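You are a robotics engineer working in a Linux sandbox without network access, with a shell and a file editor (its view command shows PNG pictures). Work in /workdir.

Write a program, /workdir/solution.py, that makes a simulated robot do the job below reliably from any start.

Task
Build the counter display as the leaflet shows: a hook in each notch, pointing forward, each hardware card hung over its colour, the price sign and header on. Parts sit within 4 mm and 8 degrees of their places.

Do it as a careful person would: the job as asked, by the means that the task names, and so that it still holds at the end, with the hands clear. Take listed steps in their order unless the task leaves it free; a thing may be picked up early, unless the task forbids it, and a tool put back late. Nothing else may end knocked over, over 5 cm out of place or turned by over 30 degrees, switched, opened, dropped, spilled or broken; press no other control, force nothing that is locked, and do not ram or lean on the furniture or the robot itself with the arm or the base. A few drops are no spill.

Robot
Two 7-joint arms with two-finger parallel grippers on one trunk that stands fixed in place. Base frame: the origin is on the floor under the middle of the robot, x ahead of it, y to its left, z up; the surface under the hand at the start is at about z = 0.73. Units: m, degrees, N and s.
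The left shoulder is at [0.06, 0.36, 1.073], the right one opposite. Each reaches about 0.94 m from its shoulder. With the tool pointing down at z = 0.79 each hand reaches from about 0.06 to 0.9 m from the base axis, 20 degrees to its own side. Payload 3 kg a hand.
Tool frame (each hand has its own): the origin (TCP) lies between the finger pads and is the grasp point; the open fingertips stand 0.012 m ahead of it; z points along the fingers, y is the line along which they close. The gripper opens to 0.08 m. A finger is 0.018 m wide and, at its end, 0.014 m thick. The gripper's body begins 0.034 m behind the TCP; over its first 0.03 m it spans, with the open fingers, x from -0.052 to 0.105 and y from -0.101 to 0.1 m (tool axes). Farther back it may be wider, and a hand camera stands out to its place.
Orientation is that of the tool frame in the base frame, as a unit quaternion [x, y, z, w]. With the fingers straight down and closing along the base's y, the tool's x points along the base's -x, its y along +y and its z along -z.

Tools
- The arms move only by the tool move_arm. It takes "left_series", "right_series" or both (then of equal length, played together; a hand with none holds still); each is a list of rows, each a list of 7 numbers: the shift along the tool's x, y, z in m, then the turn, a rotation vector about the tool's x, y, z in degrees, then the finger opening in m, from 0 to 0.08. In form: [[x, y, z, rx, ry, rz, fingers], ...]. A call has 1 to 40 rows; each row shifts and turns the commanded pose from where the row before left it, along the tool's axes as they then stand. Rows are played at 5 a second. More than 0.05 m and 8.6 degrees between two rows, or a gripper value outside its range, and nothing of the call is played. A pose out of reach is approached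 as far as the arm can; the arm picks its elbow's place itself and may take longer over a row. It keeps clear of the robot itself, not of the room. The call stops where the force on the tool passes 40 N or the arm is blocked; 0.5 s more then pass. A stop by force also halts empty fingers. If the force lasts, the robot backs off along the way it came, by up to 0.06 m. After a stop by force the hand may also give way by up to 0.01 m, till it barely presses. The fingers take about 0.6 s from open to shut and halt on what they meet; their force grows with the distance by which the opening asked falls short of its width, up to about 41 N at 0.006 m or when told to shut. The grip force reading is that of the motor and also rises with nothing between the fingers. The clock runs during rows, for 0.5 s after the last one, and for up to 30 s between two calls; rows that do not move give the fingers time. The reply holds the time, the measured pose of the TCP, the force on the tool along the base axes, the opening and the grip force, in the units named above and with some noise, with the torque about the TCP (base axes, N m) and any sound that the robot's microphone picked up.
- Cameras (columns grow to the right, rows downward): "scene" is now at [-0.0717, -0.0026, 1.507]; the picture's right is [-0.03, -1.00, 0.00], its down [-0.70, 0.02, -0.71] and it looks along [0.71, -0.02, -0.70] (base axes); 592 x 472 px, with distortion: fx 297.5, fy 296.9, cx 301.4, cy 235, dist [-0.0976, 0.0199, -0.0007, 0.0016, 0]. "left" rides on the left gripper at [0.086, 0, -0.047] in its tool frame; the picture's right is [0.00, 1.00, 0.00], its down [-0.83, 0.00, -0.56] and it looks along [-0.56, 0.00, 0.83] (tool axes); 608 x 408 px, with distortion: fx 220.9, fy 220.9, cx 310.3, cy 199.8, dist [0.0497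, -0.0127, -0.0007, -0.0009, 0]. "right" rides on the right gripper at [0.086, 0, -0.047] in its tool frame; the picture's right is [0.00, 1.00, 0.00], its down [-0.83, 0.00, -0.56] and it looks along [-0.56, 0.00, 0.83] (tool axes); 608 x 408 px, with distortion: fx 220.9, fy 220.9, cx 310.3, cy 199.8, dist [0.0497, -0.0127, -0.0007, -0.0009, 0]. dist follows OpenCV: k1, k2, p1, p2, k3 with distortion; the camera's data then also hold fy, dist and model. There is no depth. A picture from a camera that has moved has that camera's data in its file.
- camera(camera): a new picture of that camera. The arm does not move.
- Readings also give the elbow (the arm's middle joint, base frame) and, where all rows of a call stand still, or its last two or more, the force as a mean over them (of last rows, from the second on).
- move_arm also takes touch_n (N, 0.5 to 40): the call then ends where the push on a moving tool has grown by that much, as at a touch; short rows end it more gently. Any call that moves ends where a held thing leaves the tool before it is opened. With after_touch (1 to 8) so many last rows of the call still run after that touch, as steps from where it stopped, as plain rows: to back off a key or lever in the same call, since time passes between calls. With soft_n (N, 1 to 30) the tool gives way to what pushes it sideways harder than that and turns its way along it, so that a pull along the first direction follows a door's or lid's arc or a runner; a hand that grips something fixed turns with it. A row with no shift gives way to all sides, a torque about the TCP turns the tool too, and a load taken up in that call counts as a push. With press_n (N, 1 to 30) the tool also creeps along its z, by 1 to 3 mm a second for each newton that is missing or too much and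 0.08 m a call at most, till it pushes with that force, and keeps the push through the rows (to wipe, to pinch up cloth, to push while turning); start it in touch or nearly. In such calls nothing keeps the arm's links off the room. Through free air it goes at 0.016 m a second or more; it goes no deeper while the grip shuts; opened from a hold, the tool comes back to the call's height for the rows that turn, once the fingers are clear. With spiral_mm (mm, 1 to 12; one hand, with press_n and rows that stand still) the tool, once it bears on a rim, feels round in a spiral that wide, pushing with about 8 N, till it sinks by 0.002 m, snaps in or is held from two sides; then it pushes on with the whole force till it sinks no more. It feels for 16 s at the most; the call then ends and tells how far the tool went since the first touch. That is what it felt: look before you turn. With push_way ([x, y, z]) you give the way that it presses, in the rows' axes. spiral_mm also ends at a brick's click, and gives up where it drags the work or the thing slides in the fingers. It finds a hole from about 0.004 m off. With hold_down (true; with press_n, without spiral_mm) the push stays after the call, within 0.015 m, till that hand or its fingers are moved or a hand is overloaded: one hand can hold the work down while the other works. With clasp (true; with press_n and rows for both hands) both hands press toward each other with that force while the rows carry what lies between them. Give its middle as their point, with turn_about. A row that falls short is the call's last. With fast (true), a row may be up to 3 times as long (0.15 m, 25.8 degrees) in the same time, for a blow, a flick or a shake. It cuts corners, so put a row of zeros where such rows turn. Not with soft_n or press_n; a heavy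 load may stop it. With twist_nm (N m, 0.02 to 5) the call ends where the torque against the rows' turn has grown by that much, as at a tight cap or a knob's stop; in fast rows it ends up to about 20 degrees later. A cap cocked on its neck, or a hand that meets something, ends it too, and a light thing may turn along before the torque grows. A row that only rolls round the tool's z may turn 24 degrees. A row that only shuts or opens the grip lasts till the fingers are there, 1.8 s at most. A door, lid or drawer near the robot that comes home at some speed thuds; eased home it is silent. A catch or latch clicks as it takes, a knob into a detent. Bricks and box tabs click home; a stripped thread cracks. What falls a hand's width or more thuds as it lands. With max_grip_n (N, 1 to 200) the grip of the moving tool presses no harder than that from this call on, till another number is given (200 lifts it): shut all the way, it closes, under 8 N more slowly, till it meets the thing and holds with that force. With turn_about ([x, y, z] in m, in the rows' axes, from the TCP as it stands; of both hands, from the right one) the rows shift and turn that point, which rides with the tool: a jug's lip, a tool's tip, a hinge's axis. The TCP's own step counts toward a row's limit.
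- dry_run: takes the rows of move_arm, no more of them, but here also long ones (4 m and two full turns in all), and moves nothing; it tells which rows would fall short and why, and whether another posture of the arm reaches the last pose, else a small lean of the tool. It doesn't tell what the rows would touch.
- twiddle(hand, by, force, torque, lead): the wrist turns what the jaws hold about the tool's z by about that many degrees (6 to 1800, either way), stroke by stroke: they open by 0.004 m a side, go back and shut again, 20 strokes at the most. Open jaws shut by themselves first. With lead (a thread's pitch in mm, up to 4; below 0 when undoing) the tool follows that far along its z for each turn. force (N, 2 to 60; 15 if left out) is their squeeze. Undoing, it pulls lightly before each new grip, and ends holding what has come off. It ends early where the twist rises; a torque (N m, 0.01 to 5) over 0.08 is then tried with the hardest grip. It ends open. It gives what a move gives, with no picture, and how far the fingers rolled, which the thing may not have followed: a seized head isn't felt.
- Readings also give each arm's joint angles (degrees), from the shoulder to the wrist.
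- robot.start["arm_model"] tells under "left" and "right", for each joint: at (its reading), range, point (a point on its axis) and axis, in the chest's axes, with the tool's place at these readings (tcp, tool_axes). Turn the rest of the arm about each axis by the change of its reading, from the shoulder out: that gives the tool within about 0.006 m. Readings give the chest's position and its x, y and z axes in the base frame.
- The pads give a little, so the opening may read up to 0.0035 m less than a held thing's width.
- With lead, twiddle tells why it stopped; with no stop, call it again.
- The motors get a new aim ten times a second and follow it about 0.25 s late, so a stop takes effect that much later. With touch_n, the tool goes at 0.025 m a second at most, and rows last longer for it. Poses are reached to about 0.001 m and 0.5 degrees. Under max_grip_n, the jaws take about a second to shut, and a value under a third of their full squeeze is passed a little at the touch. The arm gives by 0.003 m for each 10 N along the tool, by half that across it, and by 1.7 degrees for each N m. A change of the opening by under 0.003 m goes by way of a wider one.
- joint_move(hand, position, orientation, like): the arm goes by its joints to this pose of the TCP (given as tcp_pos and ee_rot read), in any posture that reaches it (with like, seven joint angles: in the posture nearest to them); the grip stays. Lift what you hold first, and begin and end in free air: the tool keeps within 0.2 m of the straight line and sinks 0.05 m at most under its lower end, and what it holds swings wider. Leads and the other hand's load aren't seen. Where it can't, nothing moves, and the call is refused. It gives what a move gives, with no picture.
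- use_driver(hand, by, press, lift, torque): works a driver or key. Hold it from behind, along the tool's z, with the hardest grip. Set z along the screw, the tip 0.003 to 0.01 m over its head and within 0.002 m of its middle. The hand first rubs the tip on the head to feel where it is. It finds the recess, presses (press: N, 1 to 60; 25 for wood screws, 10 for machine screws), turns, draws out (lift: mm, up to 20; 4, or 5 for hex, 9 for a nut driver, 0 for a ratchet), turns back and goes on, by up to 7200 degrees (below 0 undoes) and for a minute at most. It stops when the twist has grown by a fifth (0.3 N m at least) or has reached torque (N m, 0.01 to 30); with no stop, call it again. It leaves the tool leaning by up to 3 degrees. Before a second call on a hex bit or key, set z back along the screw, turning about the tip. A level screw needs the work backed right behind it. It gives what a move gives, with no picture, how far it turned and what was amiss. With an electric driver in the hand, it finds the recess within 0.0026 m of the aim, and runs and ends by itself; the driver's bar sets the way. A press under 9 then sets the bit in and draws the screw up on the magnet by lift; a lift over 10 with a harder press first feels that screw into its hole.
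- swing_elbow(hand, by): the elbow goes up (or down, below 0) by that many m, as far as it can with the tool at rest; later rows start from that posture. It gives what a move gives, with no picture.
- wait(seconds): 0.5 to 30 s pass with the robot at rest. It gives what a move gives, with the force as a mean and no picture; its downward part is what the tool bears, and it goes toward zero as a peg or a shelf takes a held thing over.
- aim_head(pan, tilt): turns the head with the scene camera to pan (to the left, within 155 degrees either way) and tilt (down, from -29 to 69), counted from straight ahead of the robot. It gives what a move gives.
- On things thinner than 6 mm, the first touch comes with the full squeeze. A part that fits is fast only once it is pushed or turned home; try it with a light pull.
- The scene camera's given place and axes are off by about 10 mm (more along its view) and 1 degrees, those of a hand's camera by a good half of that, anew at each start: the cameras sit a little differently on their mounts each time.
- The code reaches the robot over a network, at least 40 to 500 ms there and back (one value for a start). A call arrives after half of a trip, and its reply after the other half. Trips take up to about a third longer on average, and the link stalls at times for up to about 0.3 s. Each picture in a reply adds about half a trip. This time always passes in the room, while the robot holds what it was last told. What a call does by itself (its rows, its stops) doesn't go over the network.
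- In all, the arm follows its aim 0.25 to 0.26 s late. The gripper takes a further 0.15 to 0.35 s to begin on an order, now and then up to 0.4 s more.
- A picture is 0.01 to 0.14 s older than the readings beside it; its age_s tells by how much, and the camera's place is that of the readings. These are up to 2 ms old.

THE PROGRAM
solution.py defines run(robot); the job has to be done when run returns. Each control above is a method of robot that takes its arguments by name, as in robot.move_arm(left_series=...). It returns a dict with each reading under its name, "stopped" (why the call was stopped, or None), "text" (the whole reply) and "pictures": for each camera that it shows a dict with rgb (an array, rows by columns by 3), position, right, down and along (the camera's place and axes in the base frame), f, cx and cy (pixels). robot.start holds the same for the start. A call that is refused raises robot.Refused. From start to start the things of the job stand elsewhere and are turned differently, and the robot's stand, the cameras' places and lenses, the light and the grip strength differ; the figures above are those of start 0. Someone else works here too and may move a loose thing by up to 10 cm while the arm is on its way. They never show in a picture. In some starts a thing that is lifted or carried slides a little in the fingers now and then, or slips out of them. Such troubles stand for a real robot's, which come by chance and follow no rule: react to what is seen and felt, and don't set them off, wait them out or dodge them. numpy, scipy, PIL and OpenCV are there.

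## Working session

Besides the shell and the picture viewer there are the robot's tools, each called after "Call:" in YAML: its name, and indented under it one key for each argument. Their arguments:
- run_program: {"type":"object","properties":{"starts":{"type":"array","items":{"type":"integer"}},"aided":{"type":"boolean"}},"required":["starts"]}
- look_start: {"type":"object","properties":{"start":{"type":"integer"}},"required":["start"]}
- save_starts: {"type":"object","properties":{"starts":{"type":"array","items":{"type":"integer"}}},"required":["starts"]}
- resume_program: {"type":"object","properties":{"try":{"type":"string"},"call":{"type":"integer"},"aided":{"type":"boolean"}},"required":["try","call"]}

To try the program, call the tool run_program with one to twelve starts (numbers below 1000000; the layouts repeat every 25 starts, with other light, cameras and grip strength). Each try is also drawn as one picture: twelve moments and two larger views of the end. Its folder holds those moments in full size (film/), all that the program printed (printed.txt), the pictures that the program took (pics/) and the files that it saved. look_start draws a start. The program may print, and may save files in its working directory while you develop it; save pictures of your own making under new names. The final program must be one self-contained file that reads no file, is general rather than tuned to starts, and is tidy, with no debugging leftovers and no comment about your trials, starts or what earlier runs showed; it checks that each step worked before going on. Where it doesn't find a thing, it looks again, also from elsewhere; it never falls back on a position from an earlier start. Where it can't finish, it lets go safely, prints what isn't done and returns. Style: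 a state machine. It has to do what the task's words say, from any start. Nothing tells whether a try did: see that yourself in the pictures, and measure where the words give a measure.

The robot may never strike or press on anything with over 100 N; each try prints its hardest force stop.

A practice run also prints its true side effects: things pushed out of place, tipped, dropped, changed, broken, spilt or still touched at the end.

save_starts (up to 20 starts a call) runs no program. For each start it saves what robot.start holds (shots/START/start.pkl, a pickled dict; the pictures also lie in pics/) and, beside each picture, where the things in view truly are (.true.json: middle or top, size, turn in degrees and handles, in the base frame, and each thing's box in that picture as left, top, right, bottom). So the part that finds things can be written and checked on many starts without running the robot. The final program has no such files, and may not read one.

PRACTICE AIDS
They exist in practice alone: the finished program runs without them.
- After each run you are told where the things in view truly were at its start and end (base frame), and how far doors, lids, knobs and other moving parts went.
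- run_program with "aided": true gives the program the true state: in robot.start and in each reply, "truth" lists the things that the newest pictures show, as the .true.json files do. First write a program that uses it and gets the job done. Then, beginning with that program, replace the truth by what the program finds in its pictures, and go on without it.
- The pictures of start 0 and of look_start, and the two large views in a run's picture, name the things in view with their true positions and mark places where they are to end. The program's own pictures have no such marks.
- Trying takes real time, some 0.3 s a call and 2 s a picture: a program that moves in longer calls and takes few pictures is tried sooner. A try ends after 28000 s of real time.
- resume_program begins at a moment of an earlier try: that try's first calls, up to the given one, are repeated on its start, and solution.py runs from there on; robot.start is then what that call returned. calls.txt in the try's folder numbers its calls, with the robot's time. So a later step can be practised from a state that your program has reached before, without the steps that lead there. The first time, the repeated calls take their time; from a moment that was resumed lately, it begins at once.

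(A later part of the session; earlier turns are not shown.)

```bash
cd /workdir && cat src/e_view.py src/f_world.py
```

```text
# ---------------------------------------------------------------- pictures and edge fitting

# Each paint as it looks in shade and in full light, with the light made neutral.
PALETTE = {Paint.BOARD: ((121, 99, 65), (148, 125, 88)), Paint.TABLE: ((70, 81, 70), (82, 102, 94)),
           Paint.TEAL: ((29, 38, 34), (44, 61, 63)), Paint.ORANGE: ((45, 12, 3), (120, 50, 20)),
           Paint.BROWN: ((54, 34, 17), (84, 59, 36)), Paint.WHITE: ((137, 127, 105), (189, 187, 171)),
           Paint.BLACK: ((20, 17, 14), (34, 33, 32)), Paint.STEEL: ((96, 81, 63), (136, 123, 107)),
           Paint.RED: ((154, 24, 20), (142, 52, 50)), Paint.YELLOW: ((201, 169, 26), (190, 167, 60)),
           Paint.BLUE: ((33, 70, 150), (56, 86, 148)), Paint.GREEN: ((38, 102, 48), (60, 110, 70)),
           Paint.DIGITS: ((105, 40, 32), (150, 112, 98))}
NEAR = 0.17


def colour_features(rgb):
    """Brightness, red against green and yellow against blue, all as logarithms."""
    return np.log(np.float32(rgb) + 6) @ np.float32([[1 / 3, 1, 0.5], [1 / 3, -1, 0.5], [1 / 3, 0, -1]])


def colour_model(paint):
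    """Middle of a paint's colours and the matrix that scales their scatter to one."""
    if paint is Paint.ANY:
        return np.float32([4.3, 0, 0.2]), np.diag(np.float32([1.2, 3, 2.5]))
    dull, bright = colour_features(PALETTE[paint])
    middle, span = (dull + bright) / 2, (bright - dull) / 2
    vivid = 1 + np.linalg.norm(middle[1:])
    scatter = np.diag([0.25, 0.04 * vivid, 0.06 * vivid]) ** 2 + np.outer(span, span)
    return middle, np.linalg.cholesky(np.linalg.inv(scatter)).astype(np.float32)


MIDDLES, SCALES = map(np.array, zip(*map(colour_model, (Paint.ANY, *PALETTE))))


def given_pose(picture):
    axes = np.column_stack([picture["right"], picture["down"], picture["along"]])
    return pose(picture["position"], Rotation.from_matrix(axes).as_matrix())


class Lens:
    """A camera; `correction` tells how it truly sits, relative to the place that its pictures give."""

    def __init__(self, picture):
        self.height, self.width = picture["rgb"].shape[:2]
        self.focus = np.array([picture["f"], picture.get("fy", picture["f"])])
        self.centre = np.array([picture["cx"], picture["cy"]])
        self.dist = np.array(picture.get("dist", np.zeros(5)), float)
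        self.correction, self.balance = np.eye(4), np.zeros(3, np.float32)
        pixels = np.stack(np.meshgrid(np.arange(0, self.width, 2), np.arange(0, self.height, 2)), -1) + 0.5
        self.grid = np.ascontiguousarray(self.rays(pixels).T.reshape(3, *pixels.shape[:2]), np.float32)

    def rays(self, pixels):
        matrix = np.array([[self.focus[0], 0, self.centre[0]], [0, self.focus[1], self.centre[1]], [0, 0, 1]])
        flat = cv2.undistortPoints(np.asarray(pixels, float).reshape(-1, 1, 2), matrix, self.dist)[:, 0]
        return unit(np.c_[flat, np.ones(len(flat))])

    def project(self, x, y, z):
        """Columns and rows of points in the camera's frame, and which of them fall inside the picture."""
        k1, k2, p1, p2, k3 = self.dist.tolist()
        (fx, fy), (cx, cy) = self.focus.tolist(), self.centre.tolist()
        depth = np.maximum(z, 1e-3)
        x, y = x / depth, y / depth
        r2 = np.minimum(x * x + y * y, 3.5)
        radial = 1 + r2 * (k1 + r2 * (k2 + r2 * k3)) + 2 * (p1 * y + p2 * x)
        u, v = (x * radial + p2 * r2) * fx + cx, (y * radial + p1 * r2) * fy + cy
        return u, v, (z > 0.015) & (u > 2) & (v > 2) & (u < self.width - 3) & (v < self.height - 3)


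class View:
    """One picture; `blockers` are the parts of the robot that it may show, `play` scales how far its pose may be off."""

    def __init__(self, picture, lens, blockers):
        self.rgb = np.ascontiguousarray(picture["rgb"][..., :3])
        self.given, self.lens, self.blockers, self.play = given_pose(picture), lens, blockers, 1.0
        self.tone = cv2.GaussianBlur((np.float32(self.rgb) / 255) ** 1.6, (0, 0), 0.5)
        self.costs = self.least_costs = None

    @property
    def camera(self):
        return self.given @ self.lens.correction

    @property
    def eye(self):
        return self.camera[:3, 3]

    def project(self, points):
        """Pixels of points in the base frame, and which of them fall inside the picture."""
        C = self.camera
        u, v, inside = self.lens.project(*np.moveaxis((points - C[:3, 3]) @ C[:3, :3], -1, 0))
        return np.stack([u, v], -1), inside

    def on_level(self, pixels, z):
        rays = self.lens.rays(pixels) @ self.camera[:3, :3].T
        return self.eye + rays * ((z - self.eye[2]) / np.minimum(rays[:, 2], -1e-3))[:, None]

    def weigh_colours(self, known):
        """Find how badly each paint explains each pixel; what is known to be in view sets the white balance."""
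        features = colour_features(self.rgb)
        paints = self.render(known + self.blockers)[1]
        plain = np.isin(paints, (Paint.BOARD, Paint.TABLE, Paint.TEAL))
        if plain.sum() > 1500:
            self.lens.balance = np.median(features[::2, ::2][plain] - MIDDLES[paints[plain]], axis=0)
        features = np.ascontiguousarray((features.reshape(-1, 3) - self.lens.balance).T)
        density = np.array([scale.diagonal().prod() * (1 + ((scale.T @ (features - middle[:, None])) ** 2).sum(0) / 5) ** -4
                            for middle, scale in zip(MIDDLES, SCALES)])
        self.costs = np.int8(-16 * np.log(0.05 + density / density.mean(0)))
        self.costs[Paint.ANY] = 0
        self.least_costs = self.costs.min(0)
        self.costs = np.vstack([self.costs, self.least_costs])
        streak = np.linalg.norm(colour_features(self.rgb) - colour_features(cv2.medianBlur(self.rgb, 11)), axis=2)
        streak = cv2.GaussianBlur(np.minimum(streak / 0.25, 1), (0, 0), 0.8).ravel()
        self.costs[Paint.STEEL] = np.minimum(self.costs[Paint.STEEL], self.least_costs + 30 - 90 * streak)

    def seen_edges(self, shape, T, others):
        """Which points on the edges of a placed shape this view shows."""
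        points, tangents = self.edges(shape, T)
        shown = np.flatnonzero(self.project(points)[1] & (np.abs((tangents * unit(points - self.eye)).sum(1)) < 0.95))
        if len(shown):
            reach = np.linalg.norm(others.halves, axis=1) + np.linalg.norm(shape.high - shape.low) / 2
            sight = along(self.eye, apply(T, shape.middle), 0.03)
            others = others.only(np.linalg.norm(others.poses[:, None, :3, 3] - sight, axis=2).min(1) < reach + 0.015)
            shown = shown[~(shape.opaque.carried(T).grown(-1e-4) + others).hide(points[shown], self.eye)]
        return shown

    def edges(self, shape, T, which=slice(None)):
        """Points on the edges of a placed shape, those of rods on their rims as seen from here, and their tangents."""
        points, tangents = apply(T, shape.points[which]), shape.tangents[which] @ T[:3, :3].T
        return points + unit(cross(tangents, points - self.eye)) * shape.radii[which, None], tangents

    def match(self, points, tangents, reach):
        """Search across each projected edge for a step in colour, up to `reach` pixels away; close by, pixels count less.

        Gives the step's offset (pixels), its clarity (0 to 1), the offset's slopes with the point's place,
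        and the edge's scale (pixels to the metre)."""
        zoom = np.maximum(NEAR / ((points - self.eye) @ self.camera[:3, 2]), 1)[:, None, None]
        pixels = self.project(points[:, None] + 1e-5 * np.eye(4, 3, -1))[0]
        pixels, slopes = pixels[:, 0], (pixels[:, 1:] - pixels[:, :1]) / 1e-5 / zoom
        way = np.einsum("nji,nj->ni", slopes, tangents)
        scale, way = np.linalg.norm(way, axis=1), unit(way)
        normal = np.c_[-way[:, 1], way[:, 0]]
        steps = np.arange(-np.ceil(2 * reach) - 3, np.ceil(2 * reach) + 4) / 2
        profile = 0
        for side in (-1, 0, 1):
            at = np.float32(pixels[:, None] + zoom * (side * way[:, None] + steps[:, None] * normal[:, None]))
            profile = profile + cv2.remap(self.tone, at, None, cv2.INTER_CUBIC, borderMode=cv2.BORDER_REPLICATE) / 3
        change = profile[:, 2:] - profile[:, :-2]
        contrast = np.linalg.norm(change / (np.abs(profile[:, 1:-1]) + 0.015) ** 0.7, axis=2)[:, 1:-1]
        change = np.linalg.norm(change, axis=2)
        left, mid, right = change[:, :-2], change[:, 1:-1], change[:, 2:]
        steps = steps[2:-2]
        contrast *= (mid >= left) & (mid > right)
        best = (np.arange(len(points)), (contrast * np.exp(-(steps / reach) ** 2)).argmax(1))
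        left, mid, right, contrast = left[best], mid[best], right[best], contrast[best]
        offset = steps[best[1]] + 0.25 * np.clip((right - left) / np.maximum(2 * mid - left - right, 1e-9), -1, 1)
        return offset, contrast ** 2 / (contrast ** 2 + 0.13 ** 2), np.einsum("ni,nji->nj", normal, slopes), scale

    def render(self, boxes):
        """Distance and paint of the nearest box at every second pixel."""
        C = self.camera
        size = np.array(self.lens.grid.shape[1:])
        depth, paints = np.full(size, np.inf, np.float32), np.zeros(size, np.uint8)
        corners = boxes.corners()
        pixels = self.project(corners)[0][..., ::-1] / 2
        ahead = (corners - C[:3, 3]) @ C[:3, 2] > 0.01
        pad = 2 + 0.03 * np.ptp(pixels, axis=1).max(1, keepdims=True)
        whole = ~ahead.all(1, keepdims=True)
        lows = np.clip(np.where(whole, 0, pixels.min(1) - pad), 0, size).astype(int)
        highs = np.clip(np.where(whole, size, pixels.max(1) + pad), 0, size).astype(int)
        for k in np.flatnonzero(ahead.any(1) & (lows < highs).all(1)):
            window = np.s_[lows[k, 0]:highs[k, 0], lows[k, 1]:highs[k, 1]]
            seen_from = (inv(boxes.poses[k]) @ C).astype(np.float32)
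            pace = 1 / (np.tensordot(seen_from[:3, :3], self.lens.grid[(slice(None), *window)], 1) + np.float32(1e-12))
            middle, span = -seen_from[:3, 3, None, None] * pace, np.abs(pace) * np.float32(boxes.halves[k, :, None, None])
            enter, leave = (middle - span).max(0), (middle + span).min(0)
            hit = (enter < leave) & (enter > 0) & (enter < depth[window])
            depth[window][hit], paints[window][hit] = enter[hit], boxes.paints[k]
        return depth, paints


def twist_slopes(T, points, slopes):
    """How measures with these slopes at the points change as a twist of the frame T carries the points along."""
    slopes = slopes @ T[:3, :3]
    return np.c_[slopes, cross(apply(inv(T), points), slopes)]


class Guess:
    """A shape's pose that may be off by a twist of the frame `anchor` of about the size `spread`."""

    def __init__(self, shape, T, spread, anchor=None):
        self.shape, self.first, self.spread = shape, T, spread
        self.anchor = pose(apply(T, shape.middle)) if anchor is None else anchor
        self.change, self.covariance = np.zeros(6), np.diag(spread ** 2)
        self.edge_length = self.edge_support = 0.0

    def changed(self, change):
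        return self.anchor @ twist(change) @ inv(self.anchor) @ self.first

    @property
    def pose(self):
        return self.changed(self.change)

    def doubt(self, points):
        """The greatest uncertainty (m) in the place of any of these points of the shape."""
        slopes = twist_slopes(self.anchor, np.repeat(apply(self.pose, points), 3, 0), np.tile(np.eye(3), (len(points), 1)))
        return float(np.sqrt(((slopes @ self.covariance) * slopes).sum(1).reshape(-1, 3).sum(1).max()))


def pinched(shape, T, tool, mm):
    """A guess at a shape that may have slid between the pads of a tool by about so many mm."""
    return Guess(shape, T, spread_of((mm, 0.4, mm), (0.6, 1.5 * mm, 0.6)), tool)


def adjust(guesses, views, others, reaches=(3, 2, 2, 1.5, 1.2), lenses=()):
    """Fit the guesses, and how the named lenses sit, to the edges in the views.

    Each view may be slightly off as well; gives copies of them that are set right."""
    spreads = np.array([guess.spread for guess in guesses] + [spread_of(20, 2)] * len(lenses)
                       + [spread_of(0.4, 0.05) * view.play for view in views])
    state = np.zeros_like(spreads)
    state[:len(guesses)] = [guess.change for guess in guesses]
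    drifting = [copy.copy(view) for view in views]
    corrections = [lens.correction for lens in lenses]
    shown = {}
    for stage, reach in enumerate(reaches):
        H = np.diag(spreads.ravel() ** -2)
        pull = -H @ state.ravel()
        for k, guess in enumerate(guesses):
            T = guess.pose
            guess.edge_length = guess.edge_support = 0.0
            around = sum((other.shape.shown.carried(other.pose) for other in guesses if other is not guess), others)
            for n, view in enumerate(drifting):
                if stage in (0, len(reaches) // 2):
                    shown[k, n] = view.seen_edges(guess.shape, T, around.grown(-4e-4) + view.blockers)
                if not len(shown[k, n]):
                    continue
                points, tangents = view.edges(guess.shape, T, shown[k, n])
                offset, clarity, slopes, scale = view.match(points, tangents, reach)
                length = scale * guess.shape.spacing
                guess.edge_length += length.sum()
                guess.edge_support += length @ (clarity * np.exp(-(offset / 0.9) ** 2))
                weights = 1.6 * np.minimum(length, 4) * clarity / (1 + (offset / (0.3 * reach)) ** 2)
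                A = np.zeros((len(points), *state.shape))
                A[:, k] = twist_slopes(guess.anchor @ twist(guess.change), points, slopes)
                A[:, n - len(views)] = -twist_slopes(view.camera, points, slopes)
                if view.lens in lenses:
                    A[:, len(guesses) + lenses.index(view.lens)] = A[:, n - len(views)]
                A = A.reshape(len(points), -1)
                H += A.T @ (A * weights[:, None])
                pull += A.T @ (weights * offset)
        covariance = np.linalg.inv(H)
        state += (covariance @ pull).reshape(-1, 6)
        for k, guess in enumerate(guesses):
            guess.change, guess.covariance = state[k].copy(), covariance[6 * k:6 * k + 6, 6 * k:6 * k + 6]
        for lens, correction, change in zip(lenses, corrections, state[len(guesses):]):
            lens.correction = correction @ twist(change)
        for view, original, change in zip(drifting, views, state[-len(views):]):
            view.given = original.given @ twist(change)
    return drifting


# ---------------------------------------------------------------- what is known of the table

class Trouble(Exception):
    """A step did not go as planned."""


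class Part:
    """`misses` lists the grips that came to nothing, as tool poses in the part's frame."""

    def __init__(self, kind, colour=None):
        self.kind, self.colour = kind, colour
        self.shape = card_shape(colour) if colour else kind.shape
        self.name = f"{colour.name.lower()} {kind.name}" if colour else kind.name
        self.pose = self.last_seen = None
        self.misses, self.missing = [], False

    @property
    def solid(self):
        return self.shape.solid.carried(self.pose)

    @property
    def middle(self):
        return apply(self.pose, self.shape.middle)

    def marks(self, T=None):
        """Some points strewn over the part, where it is or else at T."""
        return apply(self.pose if T is None else T, self.shape.skin[:30])

    def like(self, T):
        """Of the poses in which the part looks as it does now, the one nearest to T."""
        return min((self.pose @ twin for twin in self.kind.twins), key=lambda same: gap(same, T)[1])

    def nearest(self, T):
        """Of the poses in which the part would look as at T, the one nearest to its own."""
        return min((T @ twin for twin in self.kind.twins), key=lambda same: gap(same, self.pose)[1])

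    def miss(self, T):
        """How far the part's middle is from where it would be at T, and by how much it is turned."""
        middle = pose(self.shape.middle)
        return gap(self.like(T) @ middle, T @ middle)


class Place:
    """Where a part is to end (mm, in the board's frame), and the places whose parts carry it.

    way: the offsets by which a part leaves the place; at the last but one it is just free
    play: how far it may be off along each axis at that point and still go in; 0 along the way itself
    drop: how far over the place it is let go, where the fingers have no room lower down or nothing may be pressed
    part, found: the part that is in it, and the pose in which that was found to sit
    """

    def __init__(self, name, kind, home, way, play, supports=(), drop=0, colour=None):
        self.name, self.kind, self.colour, self.supports, self.drop = name, kind, colour, supports, drop / 1000
        self.home, self.way, self.play = pose(np.array(home) / 1000), np.array(way) / 1000, np.array(play) / 1000
        self.part, self.found, self.setbacks, self.tries = None, None, 0, 0

    def takes(self, part):
        return part.kind is self.kind and part.colour is self.colour

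    def carried(self):
        return all(support.part for support in self.supports)

    def fill(self, part):
        self.part = part
        for place in (self, *self.supports):
            place.found = place.part.pose


def leaflet_places():
    """The places in the leaflet's order."""
    def upward(depth):
        return [(0, 0, depth + 6), (0, 0, depth + 27)]

    bar_z = PLINTH_TOP + SHOULDER
    hook_z, header_z = bar_z - 1, bar_z + BAR_HEIGHT
    posts = [Place(f"{side} post", POST, (SOCKET_X, y, PLINTH_TOP), upward(36), (2, 2, 0))
             for side, y in zip(("right", "left"), POST_Y)]
    price = Place("price sign", PRICE, (SLOT_X, 0, PLINTH_TOP), upward(9), (0.8, 1.5, 0))
    bar = Place("crossbar", CROSSBAR, (SOCKET_X, 0, bar_z), upward(40), (1.6, 1.6, 0), posts)
    hooks = {y: Place(f"hook over {colour.name.lower()}", HOOK, (SOCKET_X, y, hook_z), upward(23), (0.6, 2, 0), [bar], 6)
             for colour, y in reversed(PATCHES.items())}
    over_the_tip = [(0, 0, 3.7), (-28, 0, 3.7), (-38, 0, 8.7), (-47, 0, 9.2), (-66, 0, 9.2)]
    cards = [Place(f"{colour.name.lower()} card", CARD, (PATCH_X, y, hook_z - HOLE_Z - 0.4), over_the_tip, (0, 3, 3),
                   [hooks[y]], 1.5, colour) for colour, y in PATCHES.items()]
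    header = Place("header", HEADER, (SOCKET_X, 0, header_z), upward(20), (1.6, 1.6, 0), posts)
    return [*posts, price, bar, *hooks.values(), *cards, header]


class World:
    """The board's pose, the leaflet, the parts and their places; a pose is None while it is not known.

    `plinth` is the board's pose again, as the hand that works at the display has last measured it."""

    def __init__(self):
        self.board = self.plinth = None
        self.leaflet = Part(Kind("leaflet", LEAFLET, [], [], [], []))
        self.parts = ([Part(kind) for kind in (CROSSBAR, HEADER, POST, POST, PRICE)]
                      + [Part(CARD, colour) for colour in PATCHES] + [Part(HOOK) for _ in NOTCH_Y])
        self.places = leaflet_places()

    def known(self, *without):
        return [part for part in (self.leaflet, *self.parts) if part.pose is not None and part not in without]

    def place_of(self, part):
        return next((place for place in self.places if place.part is part), None)

    def loose(self, *without):
        return [part for part in self.known(self.leaflet, *without) if not self.place_of(part)]

    def vacate(self, part):
        for place in self.places:
            if place.part is part:
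                place.part = None

    def lose(self, part):
        self.vacate(part)
        part.pose, part.last_seen = None, part.last_seen if part.pose is None else part.pose

    def bears(self, part):
        """Whether the part carries another one that is in its place, and so must be in its own."""
        return any(place.part and support.part is part for place in self.places for support in place.supports)

    def take_stock(self):
        """Note which parts have left their places, and which have come to sit in one."""
        for place in self.places:
            if place.part and not (place.carried() and within(place.part.miss(place.found), *np.multiply(TOLERANCE, 1.5))):
                place.part = None
            for part in self.loose():
                if (not place.part and place.carried() and place.takes(part)
                        and within(part.miss(self.seat(place)), *np.multiply(TOLERANCE, 0.9))):
                    place.fill(part)

    def seat(self, place):
        """The pose in which a part fits the place, as its supports really stand."""
        home = self.plinth @ place.home
        if not place.supports or not place.carried():
            return home
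        if len(place.supports) == 1:
            support = place.supports[0]
            return support.part.like(self.board @ support.home) @ inv(support.home) @ place.home
        right, left = (apply(support.part.pose, POST.shape.high * Z) for support in place.supports)
        return frame((*(right + left)[:2] / 2, home[2, 3]), Z, np.cross(left - right, Z))

    def ground(self):
        return (TABLE + BOARD.solid).carried(self.board)

    def sunk(self, shape, poses):
        """How deep the shape reaches into the board or the table at each pose."""
        on_board = np.float32(inv(self.board) @ poses)
        x, y, z = (on_board[:, :3, :3] @ np.float32(shape.corners.T) + on_board[:, :3, 3:]).transpose(1, 0, 2)
        inside = np.minimum(BOARD.high[0] - np.abs(x), BOARD.high[1] - np.abs(y))
        return np.maximum(np.where(inside > 0, np.minimum(inside, -z), -1), BOARD.low[2] - z).max(1)

    def things(self, *without):
        """All that stands on the board and the table."""
        return sum((part.solid for part in self.known(*without)), (HOLDERS + PLINTH.solid).carried(self.board))

    def obstacles(self, *without):
        """What the arms must keep clear of; before the first survey, all the room in which things may stand."""
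        if self.board is None:
            return UNSEEN_TABLE
        if self.leaflet.pose is None:
            return self.ground() + UNSEEN_THINGS.carried(self.board)
        return self.ground() + self.things(*without)

    def shown(self, *without):
        """The leaflet and the parts, as a camera sees them."""
        return sum((part.shape.shown.carried(part.pose) for part in self.known(*without)), Boxes())

    def drawn(self, *without):
        """All that is known, as a camera sees it."""
        if self.board is None:
            return Boxes()
        return (TABLE + BOARD.shown + HOLDERS + PLINTH.shown).carried(self.board) + self.shown(*without)
```

```bash
cd /workdir && cat src/g_arm.py
```

```text
# ---------------------------------------------------------------- moving the arms

class Rig:
    """The robot with its latest readings."""

    def __init__(self, robot, world):
        self.robot, self.world, self.readings = robot, world, robot.start
        self.arms = [Arm(self, "left"), Arm(self, "right")]
        self.arms[0].other, self.arms[1].other = self.arms[::-1]

    def ask(self, control, **arguments):
        """Run one control and tell why it stopped early, if it did."""
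        try:
            self.readings = getattr(self.robot, control)(**arguments)
        except self.robot.Refused as refusal:
            raise Trouble(f"{control} was refused: {refusal}") from None
        return self.readings["stopped"]


class Arm:
    """One arm. `aim` is the commanded pose; `load` is the part that it holds, and `grip` tells how."""

    def __init__(self, rig, side):
        self.rig, self.world, self.side, self.other = rig, rig.world, side, None
        start = rig.readings
        self.chain = Chain(start["arm_model"][side], pose(start["chest position"], np.array(start["chest axes"]).T))
        self.outward = -self.chain.inward * Y
        self.aim, self.opening = self.pose, float(np.clip(self.width, 0, 0.08))
        self.load = self.grip = None
        parked = frame(self.chain.shoulder + (0.36, 0, -0.02) + 0.12 * self.outward, -Z, -X)
        self.parked = self.chain.solve(parked, self.chain.seeds(parked[None])[0, :1], 100)[0][0]

    def reading(self, name):
        return self.rig.readings[f"{self.side}_{name}"]

    @property
    def pose(self):
        return pose(self.reading("tcp_pos"), Rotation.from_quat(self.reading("ee_rot")).as_matrix())

    @property
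    def posture(self):
        return np.radians(self.reading("joint angles"))

    @property
    def width(self):
        return self.reading("grip_width")

    @property
    def force(self):
        return np.array(self.reading("ft_force"))

    def hand(self):
        """The hand and what it holds, in the tool frame."""
        if self.load is None:
            return hand_boxes(self.width)
        return hand_boxes(self.width) + self.load.shape.solid.carried(inv(self.grip.poses[0]))

    def links(self, posture=None):
        centres = self.chain.balls((self.posture if posture is None else posture)[None])[0]
        return Boxes([pose(c) for c in centres], np.outer(self.chain.ball_radii, np.ones(3)) * 0.9, Paint.ROBOT)

    def body(self):
        return self.links() + hand_boxes(self.width).carried(self.pose)

    def link_room(self, Q, obstacles):
        centres = self.chain.balls(Q)
        return (obstacles.distance(centres.reshape(-1, 3)).reshape(len(Q), -1) - self.chain.ball_radii).min(1)

    def room(self, Q, obstacles):
        """Least gap between the arm, with its load, and the obstacles in each posture."""
        return np.minimum(self.link_room(Q, obstacles), self.hand().gaps(self.chain.tool(Q), obstacles, 0.04))

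    def reach(self, paths, obstacles, start=None):
        """For each path of tool poses, the best postures to follow it with and their cost (infinite if none)."""
        if start is None:
            seeds = self.chain.seeds(paths[:, 0])
            seeds = np.concatenate([seeds, np.tile(self.posture, (len(paths), 1, 1))], 1)
        else:
            seeds = np.tile(start, (len(paths), 1, 1))
        count = seeds.shape[1]
        Q = np.repeat(seeds.reshape(-1, 1, 7), paths.shape[1], 1)
        cost = np.zeros(len(Q))
        live = np.arange(len(Q))
        for k in range(paths.shape[1]):
            if not len(live):
                break
            before = Q[live, max(k - 1, 0)]
            Q[live, k], good = self.chain.solve(paths[live // count, k], before)
            if k or start is not None:
                good &= np.abs(Q[live, k] - before).max(1) < np.radians(50)
            room = self.link_room(Q[live, k], obstacles)
            cost[live] = np.maximum(cost[live], self.chain.strain(Q[live, k]) + np.maximum(0.03 - room, 0) * 30)
            live = live[good & (room > 0.006)]
        cost = np.where(np.isin(np.arange(len(Q)), live), cost, np.inf) + 0.1 * np.abs(Q[:, 0] - self.posture).max(1)
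        best = cost.reshape(-1, count).argmin(1) + count * np.arange(len(paths))
        return Q[best], cost[best]

    def vias(self, posture):
        """Postures some way up, back or to the side from this one."""
        T = self.chain.tool(posture[None])[0]
        home = unit((self.chain.shoulder - T[:3, 3]) * (1, 1, 0))
        offsets = [rise * Z + pull * home + side * np.cross(Z, home)
                   for rise, pull in ((0.06, 0), (0.12, 0), (0.12, 0.05), (0.2, 0.02), (0.2, 0.12), (0.03, 0.12), (0.3, 0.2))
                   for side in (0, -0.07, 0.07)] + [-0.08 * T[:3, 2], 0.06 * (Z - T[:3, 2])]
        postures, good = self.chain.solve(np.array([moved(T, offset) for offset in offsets]), np.tile(posture, (len(offsets), 1)))
        return postures[good]

    def route(self, goal):
        """Postures that lead to the goal with room to spare, if there are any."""
        if np.abs(goal - self.posture).max() < np.radians(0.3):
            return []
        obstacles = self.world.obstacles(self.load) + self.other.body()
        ends = np.array([self.posture, goal])
        end_points, end_room = self.chain.tool(ends)[:, :3, 3], self.room(ends, obstacles)
        middle = ends.mean(0) * (1, 0, 1, 0, 1, 1, 1) + np.radians([[0, a, 0, b, 0, 0, 0] for a, b in ((0, 100), (15, 85))])
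        nodes = np.vstack([ends, *map(self.vias, ends), middle, self.parked])
        lengths = np.abs(nodes[:, None] - nodes) @ (0.8, 0.8, 0.5, 0.6, 0.3, 0.3, 0.2)

        def toll(a, b):
            """Nothing for a stretch with ample room, more for a tight one; less room will do near the ends."""
            Q = np.linspace(nodes[a], nodes[b], 3 + int(lengths[a, b] / 0.015))
            away = np.linalg.norm(self.chain.tool(Q)[:, None, :3, 3] - end_points, axis=2)
            room, least = self.room(Q, obstacles), np.minimum(0.7 * end_room, end_room - 0.001)
            return next((cost for cost, growth, ample in ((0, 0.2, 0.03), (0.5, 0.04, 0.014))
                         if (room > np.minimum((least + growth * away).min(1), ample)).all()), np.inf)

        costs, tried = lengths + 0.3, set()
        while True:
            total, onward = dijkstra(costs, indices=1, return_predecessors=True)
            if np.isinf(total[0]):
                return None
            way = [0]
            while way[-1] != 1:
                way.append(onward[way[-1]])
            untried = [(a, b) for a, b in zip(way, way[1:]) if {(a, b), (b, a)}.isdisjoint(tried)]
            if not untried:
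                return nodes[way[1:]]
            a, b = min(untried, key=min)
            tried.add((a, b))
            costs[[a, b], [b, a]] += toll(a, b)

    def follow(self, way):
        for posture in way:
            self.swing(posture)

    def travel(self, goal):
        """Go to a posture by the joints, round all that is known to stand in the way."""
        way = self.route(goal)
        if way is None:
            raise Trouble(f"the {self.side} arm finds no free way")
        self.follow(way)

    def swing(self, posture):
        """Move straight by the joints; where the robot will not, go by halves and in the end by rows."""
        start = self.posture
        poses = self.chain.tool(np.linspace(start, posture, 9))
        points, target = poses[:, :3, 3], poses[-1]
        bulge = np.linalg.norm(points - np.linspace(points[0], points[-1], 9), axis=1).max()
        try:
            if bulge > 0.15 or points[:, 2].min() < points[[0, -1], 2].min() - 0.035:
                raise Trouble("the way bends too much for one move")
            stopped = self.rig.ask("joint_move", hand=self.side, position=target[:3, 3].tolist(),
                                   orientation=Rotation.from_matrix(target[:3, :3]).as_quat().tolist(),
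                                   like=np.degrees(posture).tolist())
        except Trouble:
            if np.abs(posture - start).max() > np.radians(30):
                self.swing((start + posture) / 2)
                return self.swing(posture)
            stopped = self.glide(*poses[2::2])
        else:
            self.arrive(target, stopped)
        if stopped or gap(self.pose, target)[0] > 0.01:
            raise Trouble(f"the {self.side} arm was stopped on its way: {stopped}")

    def parked_now(self):
        return np.abs(self.parked - self.posture).max() < np.radians(8)

    def park(self):
        if not self.parked_now():
            self.travel(self.parked)

    def arrive(self, target, stopped):
        """Keep track of the commanded pose and of the load after a move."""
        distance, degrees = gap(self.pose, target)
        self.aim = self.pose if stopped or distance > 0.004 or degrees > 2 else target
        if self.load is not None:
            self.load.pose = self.pose @ inv(self.grip.poses[0])
            if self.width < 0.4 * self.grip.widths[0]:
                lost, self.load = self.load, None
                self.world.lose(lost)
                raise Trouble(f"the {lost.name} has slipped out of the {self.side} hand")

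    def glide(self, *targets, step=0.02, opening=None, **options):
        """Move the tool in straight lines through the targets; tells why it stopped early, if it did."""
        self.opening = self.opening if opening is None else float(min(opening, 0.08))
        poses = [self.aim]
        for target in targets:
            distance, degrees = gap(poses[-1], target)
            count = int(max(1, np.ceil(distance / step), np.ceil(degrees / 6)))
            poses += [between(poses[-1], target, (k + 1) / count) for k in range(count)]
        for first in range(0, len(poses) - 1, 40):
            stretch = poses[first:first + 41]
            steps = [untwist(inv(a) @ b) for a, b in zip(stretch, stretch[1:])]
            rows = [[*v[:3].tolist(), *np.degrees(v[3:]).tolist(), self.opening] for v in steps]
            stopped = self.rig.ask("move_arm", **{f"{self.side}_series": rows}, **options)
            self.arrive(stretch[-1], stopped)
            if stopped:
                return stopped
        return None

    def settle(self, target, within=0.0003):
        """Take out what is left of the tool's lag behind a pose in free air."""
        for _ in range(3):
            distance, degrees = gap(self.pose, target)
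            if distance < within and degrees < 0.25:
                break
            self.glide(self.aim @ inv(self.pose) @ target)

    def feel(self, *targets, step=0.004, force=5):
        """Move so that the tool truly passes through the targets, and end at a touch; tells whether it touched."""
        lag = self.aim @ inv(self.pose)
        return bool(self.glide(*[lag @ target for target in targets], step=step, touch_n=force))

    def fingers(self, opening):
        if abs(min(opening, 0.08) - self.opening) > 5e-4:
            self.glide(self.aim, opening=opening)

    def withdraw(self, distance):
        return distance > 0 and self.feel(self.pose @ shift(z=-distance), step=0.005, force=8)

    def hold(self, part, grip, tool):
        """Note that the fingers hold a part, with the tool at this pose in its frame."""
        self.load, part.pose = part, self.pose @ inv(tool)
        self.grip = grip.but(poses=tool[None], takes=tool[None], spans=grip.widths)

    def release(self):
        self.load = None
        self.fingers(self.grip.widths[0] + 2 * FINGER_SPARE)
```

```bash
cd /workdir && cat src/h_plan.py
```

```text
# ---------------------------------------------------------------- choosing grips and stations

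SPOTS = np.array([shift(x, y) @ turn(Z, degrees) for x in np.arange(-0.15, 0.05, 0.015)
                  for y in np.arange(-0.4, 0.41, 0.025) for degrees in range(0, 360, 30)])


class Site:
    """Where a part is taken from or brought to; `way` lists the offsets by which it leaves that pose."""

    def __init__(self, T, way=(0.05 * Z,), place=None):
        self.pose, self.way, self.place = T, np.array(way, float), place

    def paths(self, grips):
        """Tool poses for each grip: drawn back, at the part, then along its way out."""
        at = self.pose @ grips
        return np.stack([at @ shift(z=-STANDOFF), at] + [moved(at, offset) for offset in self.way], 1)


def sites_at(world, place):
    """The sites of a place, one for each way round that its part fits."""
    seat = world.seat(place) @ shift(z=place.drop)
    return [Site(seat @ twin, (place.way - place.drop * Z) @ seat[:3, :3].T, place) for twin in place.kind.twins]


def site_of(world, part):
    """A part's present site: it leaves upward, unless it is a card that hangs on a hook."""
    for place in world.places:
        if part.kind is place.kind is CARD and place.supports[0].part:
            seat = world.seat(place)
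            if part.miss(seat)[0] < 0.035:
                way = apply(seat, place.way) - part.pose[:3, 3]
                return Site(part.pose, [offset for offset in way if offset @ seat[:3, 0] < 0.002] or way[-1:])
    return Site(part.pose)


class Leg:
    """One transfer by one arm: its grip, its destination and its postures there."""

    def __init__(self, part, arm, grip, destination, postures, score):
        self.part, self.arm, self.grip = part, arm, grip
        self.destination, self.postures, self.score = destination, postures, score


def families(grips):
    """A number for each way of facing the part and place along it."""
    keys = np.c_[np.round(grips.takes[:, :3, :3].reshape(-1, 9) * 20), np.round(grips.points / 0.03)]
    return np.unique(keys + 0.0, axis=0, return_inverse=True)[1].ravel()


def distinct(grips, scores, most):
    """Indices of the best grips, with only one of each family."""
    order = np.argsort(-scores)[:np.isfinite(scores).sum()]
    return order[np.sort(np.unique(families(grips.only(order)), return_index=True)[1])][:most] if len(order) else order


class Planner:
    """Finds a grip that suits both ends of a transfer, if need be with the part set down between."""

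    def __init__(self, rig, part, things=None):
        self.rig, self.world, self.part, self.kind = rig, rig.world, part, part.kind
        self.ground, self.things = self.world.ground(), self.world.things(part) if things is None else things
        self.obstacles = self.ground + self.things
        self.sources = functools.cache(self.sources)

    def rate(self, arm, grips, site):
        """How well each grip suits a site, before the arm's postures are known."""
        scores = arm.chain.ease(site.paths(grips.poses)).min(1)
        if site.place:
            scores[~grips.firm] = -np.inf
        live = np.flatnonzero(np.isfinite(scores))
        clear = grips.only(live).gaps(site.pose, self.ground, 0.002) > GRAZE
        scores[live[~clear]] = -np.inf
        live = live[clear]
        room = grips.only(live).gaps(site.pose, self.things, 0.005)
        for offset, share in itertools.product(site.way, (0.3, 0.65, 1)):
            room = np.minimum(room, grips.only(live).gaps(moved(site.pose, share * offset), self.things, 0.005, 0))
        scores[live] += np.where(room > GRAZE, (room - 0.005) * 100, -np.inf)
        return scores

    def feasible(self, arm, grips, scores, site):
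        """Indices of the rated grips that the arm has postures for, and their scores less the cost of these."""
        chosen = distinct(grips, scores, 60)
        if not len(chosen):
            return chosen, np.zeros(0)
        family = families(grips)
        costs = np.full(family.max() + 1, np.inf)
        costs[family[chosen]] = arm.reach(site.paths(grips.poses[chosen]), self.obstacles)[1]
        scores = scores - costs[family]
        return np.flatnonzero(np.isfinite(scores)), scores[np.isfinite(scores)]

    def askew(self):
        """Grips at a finer choice of leans, with the open fingers askew to the part, which may turn into line as they shut."""
        T, solid, grips = self.part.pose, self.kind.shape.solid, self.kind.grips
        grips = grips.only((np.abs((T @ grips.poses)[:, 2, 1]) < 0.7) & ((T @ grips.poses)[:, 2, 2] < 0.1))
        found = grips.only([])
        for pitch, upright, degrees in itertools.product((0, -5, 5), (True, False), (0, -11, 11, -22, 22, -33, 33, -42, 42)):
            if not degrees and not upright:
                continue
            poses = grips.turned(grips.poses[:, :3, 1], pitch) @ grips.poses
            axes = T[2, :3] if upright else unit(np.cross(T[2, :3], poses[:, :3, 1]))
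            skew = grips.but(poses=poses, takes=grips.turned(axes, degrees) @ poses, margins=grips.margins * 0.4,
                             merits=grips.merits - 1 - abs(degrees) / 20, firm=grips.firm & False)
            skew = skew.only(np.isfinite([arm.chain.ease(T @ skew.takes) for arm in self.rig.arms]).any(0))
            skew = skew.only(skew.taking().gaps(T, self.obstacles, 0.002, 0) > 0)
            for width in np.unique(skew.widths):
                these = skew.only(skew.widths == width)
                for pad in (0, 4):
                    these = these.only(finger_boxes(width - 0.005).only([pad]).gaps(these.takes, solid, 0.001) < -0.002)
                turned = T @ these.takes @ inv(these.poses)
                these = these.only((solid.gaps(turned, self.things, 0.001) > -0.002)
                                   & (self.world.sunk(self.kind.shape, turned) < 0.007))
                for span in np.arange(width + 0.002, 0.073, 0.004):
                    these = these.but(spans=np.full(len(these), span))
                    clear = hand_boxes(span + 0.003, STANDOFF, 0.004).gaps(these.takes, solid, 0.001) > 0
                    found, these = found + these.only(clear), these.only(~clear)
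        return found

    def pinned(self, things):
        """Whether one of the things lies on the part or hangs on its rod."""
        way, solid = site_of(self.world, self.part).way[0], self.part.shape.solid
        poses = np.array([moved(self.part.pose, share * way) for share in np.linspace(0, 1, 25)])
        gaps = solid.gaps(poses, things, 0.001)
        return gaps.min() < min(gaps[0], 0) - 0.0025 or solid.only(solid.paints == Paint.STEEL).gaps(poses[:1], things, 0)[0] < -0.007

    def sources(self, askew=False):
        """For each arm that holds the part or can take it: its grips and their scores."""
        for arm in self.rig.arms:
            if arm.load is self.part:
                return [(arm, arm.grip, np.zeros(1))]
        site, found = site_of(self.world, self.part), []
        if self.pinned(self.things):
            return []
        grips = self.askew() if askew else self.kind.grips
        merits = grips.merits - 1.5 * sum(np.abs(grips.takes[:, :3, :3] - miss[:3, :3]).max((1, 2)) < 0.3
                                          for miss in self.part.misses)
        for arm in self.rig.arms:
            good, scores = self.feasible(arm, grips.taking(), self.rate(arm, grips.taking(), site) + merits, site)
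            if len(good):
                found.append((arm, grips.only(good), scores))
        return found

    def any_sources(self):
        return self.sources(False) or self.sources(True)

    def endings(self, sites):
        """For each arm and each site, the grips with which it can bring the part there, and their scores."""
        grips, found = self.kind.grips, []
        for arm, site in itertools.product(self.rig.arms, sites):
            good, scores = self.feasible(arm, grips, self.rate(arm, grips, site) + grips.merits, site)
            if len(good):
                found.append((arm, grips.only(good), scores))
        return found

    def direct(self, sources, sites):
        """The best leg from the sources straight to one of the sites."""
        legs = []
        for (arm, grips, scores), site in itertools.product(sources, sites):
            scores = scores + self.rate(arm, grips, site)
            chosen = distinct(grips, scores, 12)
            if len(chosen):
                bring, costs = arm.reach(site.paths(grips.poses[chosen]), self.obstacles)
                legs += [Leg(self.part, arm, grips.only([k]), site, postures, scores[k] - cost)
                         for k, postures, cost in zip(chosen, bring, costs) if np.isfinite(cost)]
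        return max(legs, key=lambda leg: leg.score, default=None)

    def spots(self, shunned, rest):
        """Free places on the board to set the part down in one way, and their merits."""
        shape, board = self.kind.shape, self.world.board
        poses = SPOTS @ rest
        corners = poses[:, :2, :3] @ shape.corners.T + poses[:, :2, 3:]
        poses = board @ poses[(np.abs(corners).max(2) < BOARD.high[:2] - 0.006).all(1)]
        room = Boxes([pose(shape.middle)], [(shape.high - shape.low) / 2]).gaps(poses, self.things + shunned, 0.05)
        middles = poses[:, :3, :3] @ shape.middle + poses[:, :3, 3]
        merits = room * 15 - np.abs(middles[:, 1] - board[1, 3]) - np.linalg.norm(middles - self.part.middle, axis=1)
        return poses[room > 0.008], merits[room > 0.008]

    def promise(self, options, poses):
        """A quick guess at how well the best of the grips suits each pose; all these rest in the same way."""
        best = np.full(len(poses), -np.inf)
        for arm, grips, scores in options if len(poses) else ():
            chosen = distinct(grips, np.where(grips.gaps(poses[0], self.ground, 0.002) > GRAZE, scores, -np.inf), 30)
            if len(chosen):
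                best = np.maximum(best, (arm.chain.ease(poses[:, None] @ grips.poses[chosen]) + scores[chosen]).max(1))
        return best

    def by_stop(self, sources, endings, layings, stations, later, shunned):
        """A leg to a station, or to a spot on the board, from which one of the endings can take the part on.

        layings: pairs of a way to rest and the way in which the part is set down for it
        later: a planner for things as they will stand by then"""
        spots = [(poses, poses @ inv(rest) @ laid, merits)
                 for rest, laid in layings for poses, merits in [later.spots(self.things + shunned, rest)]]
        promise = np.concatenate([self.promise(sources, laid) + self.promise(endings, poses) for poses, laid, _ in spots])
        poses, laid, merits = map(np.concatenate, zip(*spots))
        order = np.argsort(-(merits + promise))[:np.isfinite(promise).sum()]
        order = order[np.unique(np.geomspace(1, len(order), 200).astype(int)) - 1] if len(order) else order
        stops = [(site, site, 1) for site in stations] + [(Site(laid[k], [0.04 * Z]), Site(poses[k]), merits[k]) for k in order]
        found = []
        for end, start, merit in stops:
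            suits = all(any(np.isfinite(planner.rate(arm, grips, site)).any() for arm, grips, _ in options)
                        for planner, options, site in ((later, endings, start), (self, sources, end)))
            first = suits and self.direct(sources, [end])
            second = first and later.direct(endings, [start])
            if second:
                first.score += second.score + merit
                found.append(first)
            if len(found) >= 8:
                break
        return max(found, key=lambda leg: leg.score, default=None)

    def aside(self, endings, stations=(), later=None, shunned=Boxes()):
        """A leg to a stop from which one of the endings can take the part on, or else any firm grip."""
        firm = self.kind.grips.only(self.kind.grips.firm)
        for takers, askew, layings in itertools.product((endings, [(arm, firm, firm.merits) for arm in self.rig.arms]), (False, True),
                                                        ([(rest, rest) for rest in self.kind.stable], self.kind.tipped)):
            if takers and layings and self.sources(askew):
                leg = self.by_stop(self.sources(askew), takers, layings, stations, later or self, shunned)
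                if leg:
                    return leg
        return None

    def onward(self, site):
        """A leg that brings the held part to the site; a spot on the board may be missed by a little in height."""
        sites = [site] if site.place else [Site(moved(site.pose, rise * Z), site.way) for rise in (0, 0.003, 0.006)]
        return next(filter(None, (self.direct(self.sources(), [site]) for site in sites)), None)

    def anywhere(self):
        """A leg that lays the held part on a free spot: in a stable way if the hand allows, or else tilted as it is now."""
        (arm, grip, _), = self.sources()
        stable = itertools.product((0, 0.003, 0.006, 0.012), self.kind.stable)
        for rise, rest in (*stable, *itertools.product((0, 0.01, 0.025), [self.kind.resting(self.part.pose[2, :3])])):
            poses, merits = self.spots(Boxes(), rest)
            poses = moved(poses, rise * Z)
            merits = merits + arm.chain.ease(poses @ grip.poses[0]) - [gap(T, self.part.pose)[1] / 100 for T in poses]
            legs = (self.direct(self.sources(), [Site(T, [0.04 * Z])]) for T in poses[np.argsort(-merits)[:20]])
            leg = next(filter(None, legs), None)
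            if leg:
                return leg
        return None


class Strategy:
    """Decides which part to move next and where to: first those that the display would shut in, then the next in order.

    It answers with errands: a function that plans a leg from where the part is, and the leg that it gives now."""

    def __init__(self, rig):
        self.rig, self.world = rig, rig.world
        self.verdicts, self.slack = {}, 0.0

    def planner(self, part):
        """A planner for things as they stand; the hand may push loose parts aside by the slack."""
        loose = self.world.loose(part)
        small = [other for other in loose if other.kind in (HOOK, CARD)]
        return Planner(self.rig, part, sum((other.solid.grown(-self.slack) for other in small), self.world.things(part, *small)))

    def alone(self, part, filled=()):
        """A planner for the part with all loose parts gone and these places filled."""
        built = [place.kind.shape.solid.carried(self.world.board @ place.home).grown(0.003) for place in filled if not place.part]
        return Planner(self.rig, part, sum(built, self.world.things(part, *self.world.loose())))

    def at_its_turn(self, part):
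        places = self.world.places
        return self.alone(part, places[:max(k for k, place in enumerate(places) if place.takes(part))])

    def places_for(self, part):
        return [place for place in self.world.places if place.takes(part) and not place.part]

    def endangered(self, part):
        """Whether the part will be out of reach when its turn has come."""
        T, verdict = self.verdicts.get(part, (None, None))
        if T is None or part.miss(T)[0] > 0.003 or part.miss(T)[1] > 3:
            verdict = not self.at_its_turn(part).sources()
            self.verdicts[part] = part.pose, verdict
        return verdict

    def in_the_way(self, place, part):
        """The loose parts that lie where this one has to pass into the place."""
        poses = sites_at(self.world, place)[0].paths(np.eye(4)[None])[0, 1:]
        return [other for other in self.world.loose(part) if part.shape.solid.gaps(poses, other.solid, 0.002).min() < 0]

    def send(self, part, place):
        """The next leg on a part's way to a place, if need be by way of a like place or of the board."""
        planner, sites = self.planner(part), sites_at(self.world, place)
        leg = planner.direct(planner.any_sources(), sites)
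        endings = not leg and planner.any_sources() and planner.endings(sites)
        if endings:
            leg = planner.aside(endings, [site for other in self.places_for(part) if other is not place and part.kind is POST
                                          and not self.in_the_way(other, part) for site in sites_at(self.world, other)])
        return leg

    def clear(self, part, shunned=Boxes()):
        """The next leg on a part's way to a spot where it can be had at its turn."""
        planner, later = self.planner(part), self.at_its_turn(part)
        sites = [site for place in self.places_for(part)[:1] for site in sites_at(self.world, place)]
        return planner.any_sources() and planner.aside(later.endings(sites), (), later, shunned)

    def hindrances(self, part, T, options):
        """For a few of the grips on the part at T: the loose parts in the hand's way, and the room that it needs."""
        found = []
        for _, grips, scores in options:
            for k in distinct(grips, scores, 30):
                hand = hand_boxes(grips.spans[k] + 2 * FINGER_SPARE, STANDOFF, 0.005).carried(T @ grips.takes[k])
                hand += hand.carried(shift(z=0.04))
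                others = [other for other in self.world.loose(part) if hand.gaps(np.eye(4)[None], other.solid, 0.002)[0] < 0.001]
                found.append((len(others) - 0.1 * scores[k], others, hand))
        return [(others, hand) for _, others, hand in sorted(found, key=lambda option: option[0])]

    def unblock(self, part, hindrances, place, depth=2):
        """An errand that takes one of the hindrances out of the way; `place` is the one that is due."""
        tried = set()
        for others, hand in hindrances:
            for other in others:
                if other not in tried:
                    tried.add(other)
                    plans = [functools.partial(self.clear, other, hand.grown(0.01))]
                    if place.takes(other) and self.alone(part, [place]).any_sources():
                        plans.insert(0, functools.partial(self.send, other, place))
                    errand = first_of(plans) or depth and self.uncover(other, place, depth - 1)
                    if errand:
                        return errand
        return None

    def uncover(self, part, place, depth=2):
        """An errand that helps the hand to get at the part."""
        planner = self.planner(part)
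        lying_on = [other for other in self.world.loose(part) if planner.pinned(other.solid)]
        if lying_on:
            return self.unblock(part, [(lying_on, part.solid.grown(0.05))], place, depth)
        if not planner.any_sources():
            return self.unblock(part, self.hindrances(part, part.pose, self.alone(part).any_sources()), place, depth)
        return None

    def rescue(self, place):
        """An errand that gets a part away from where it would be out of reach later."""
        errands = (first_of([functools.partial(self.clear, part)]) or self.uncover(part, place)
                   for part in self.world.loose() if not place.takes(part) and self.endangered(part))
        return next(filter(None, errands), None)

    def fill(self, place):
        """An errand that brings a part nearer to the place."""
        later = self.world.places[self.world.places.index(place):]
        parts = self.world.loose() + [other.part for other in later if other.part and other.kind is POST]
        parts = [part for part in parts if place.takes(part)]
        for part in parts:
            intruders = [other for other in self.in_the_way(place, part) if other not in parts]
            if intruders:
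                return self.unblock(part, [(intruders, Boxes())], place)
        parts = [part for part in parts if not self.in_the_way(place, part)]
        errands = [first_of([functools.partial(self.send, part, place)]) for part in parts]
        if any(errands):
            return max(filter(None, errands), key=lambda errand: errand[1].score + 10 * (errand[1].destination.place is place))
        site = sites_at(self.world, place)[0]
        errands = (self.uncover(part, place)
                   or self.unblock(part, self.hindrances(part, site.pose, self.alone(part).endings([site])), place)
                   for part in parts)
        return next(filter(None, errands), None)

    def errand(self, place):
        """What to do next while this place is due."""
        for step in (self.rescue, self.fill):
            for self.slack in (0.0, 0.003, 0.007):
                errand = step(place)
                if errand:
                    return errand
        return None


def first_of(plans):
    """The first plan that yields a leg, and that leg."""
    for plan in plans:
        leg = plan()
        if leg:
            return plan, leg
    return None
```

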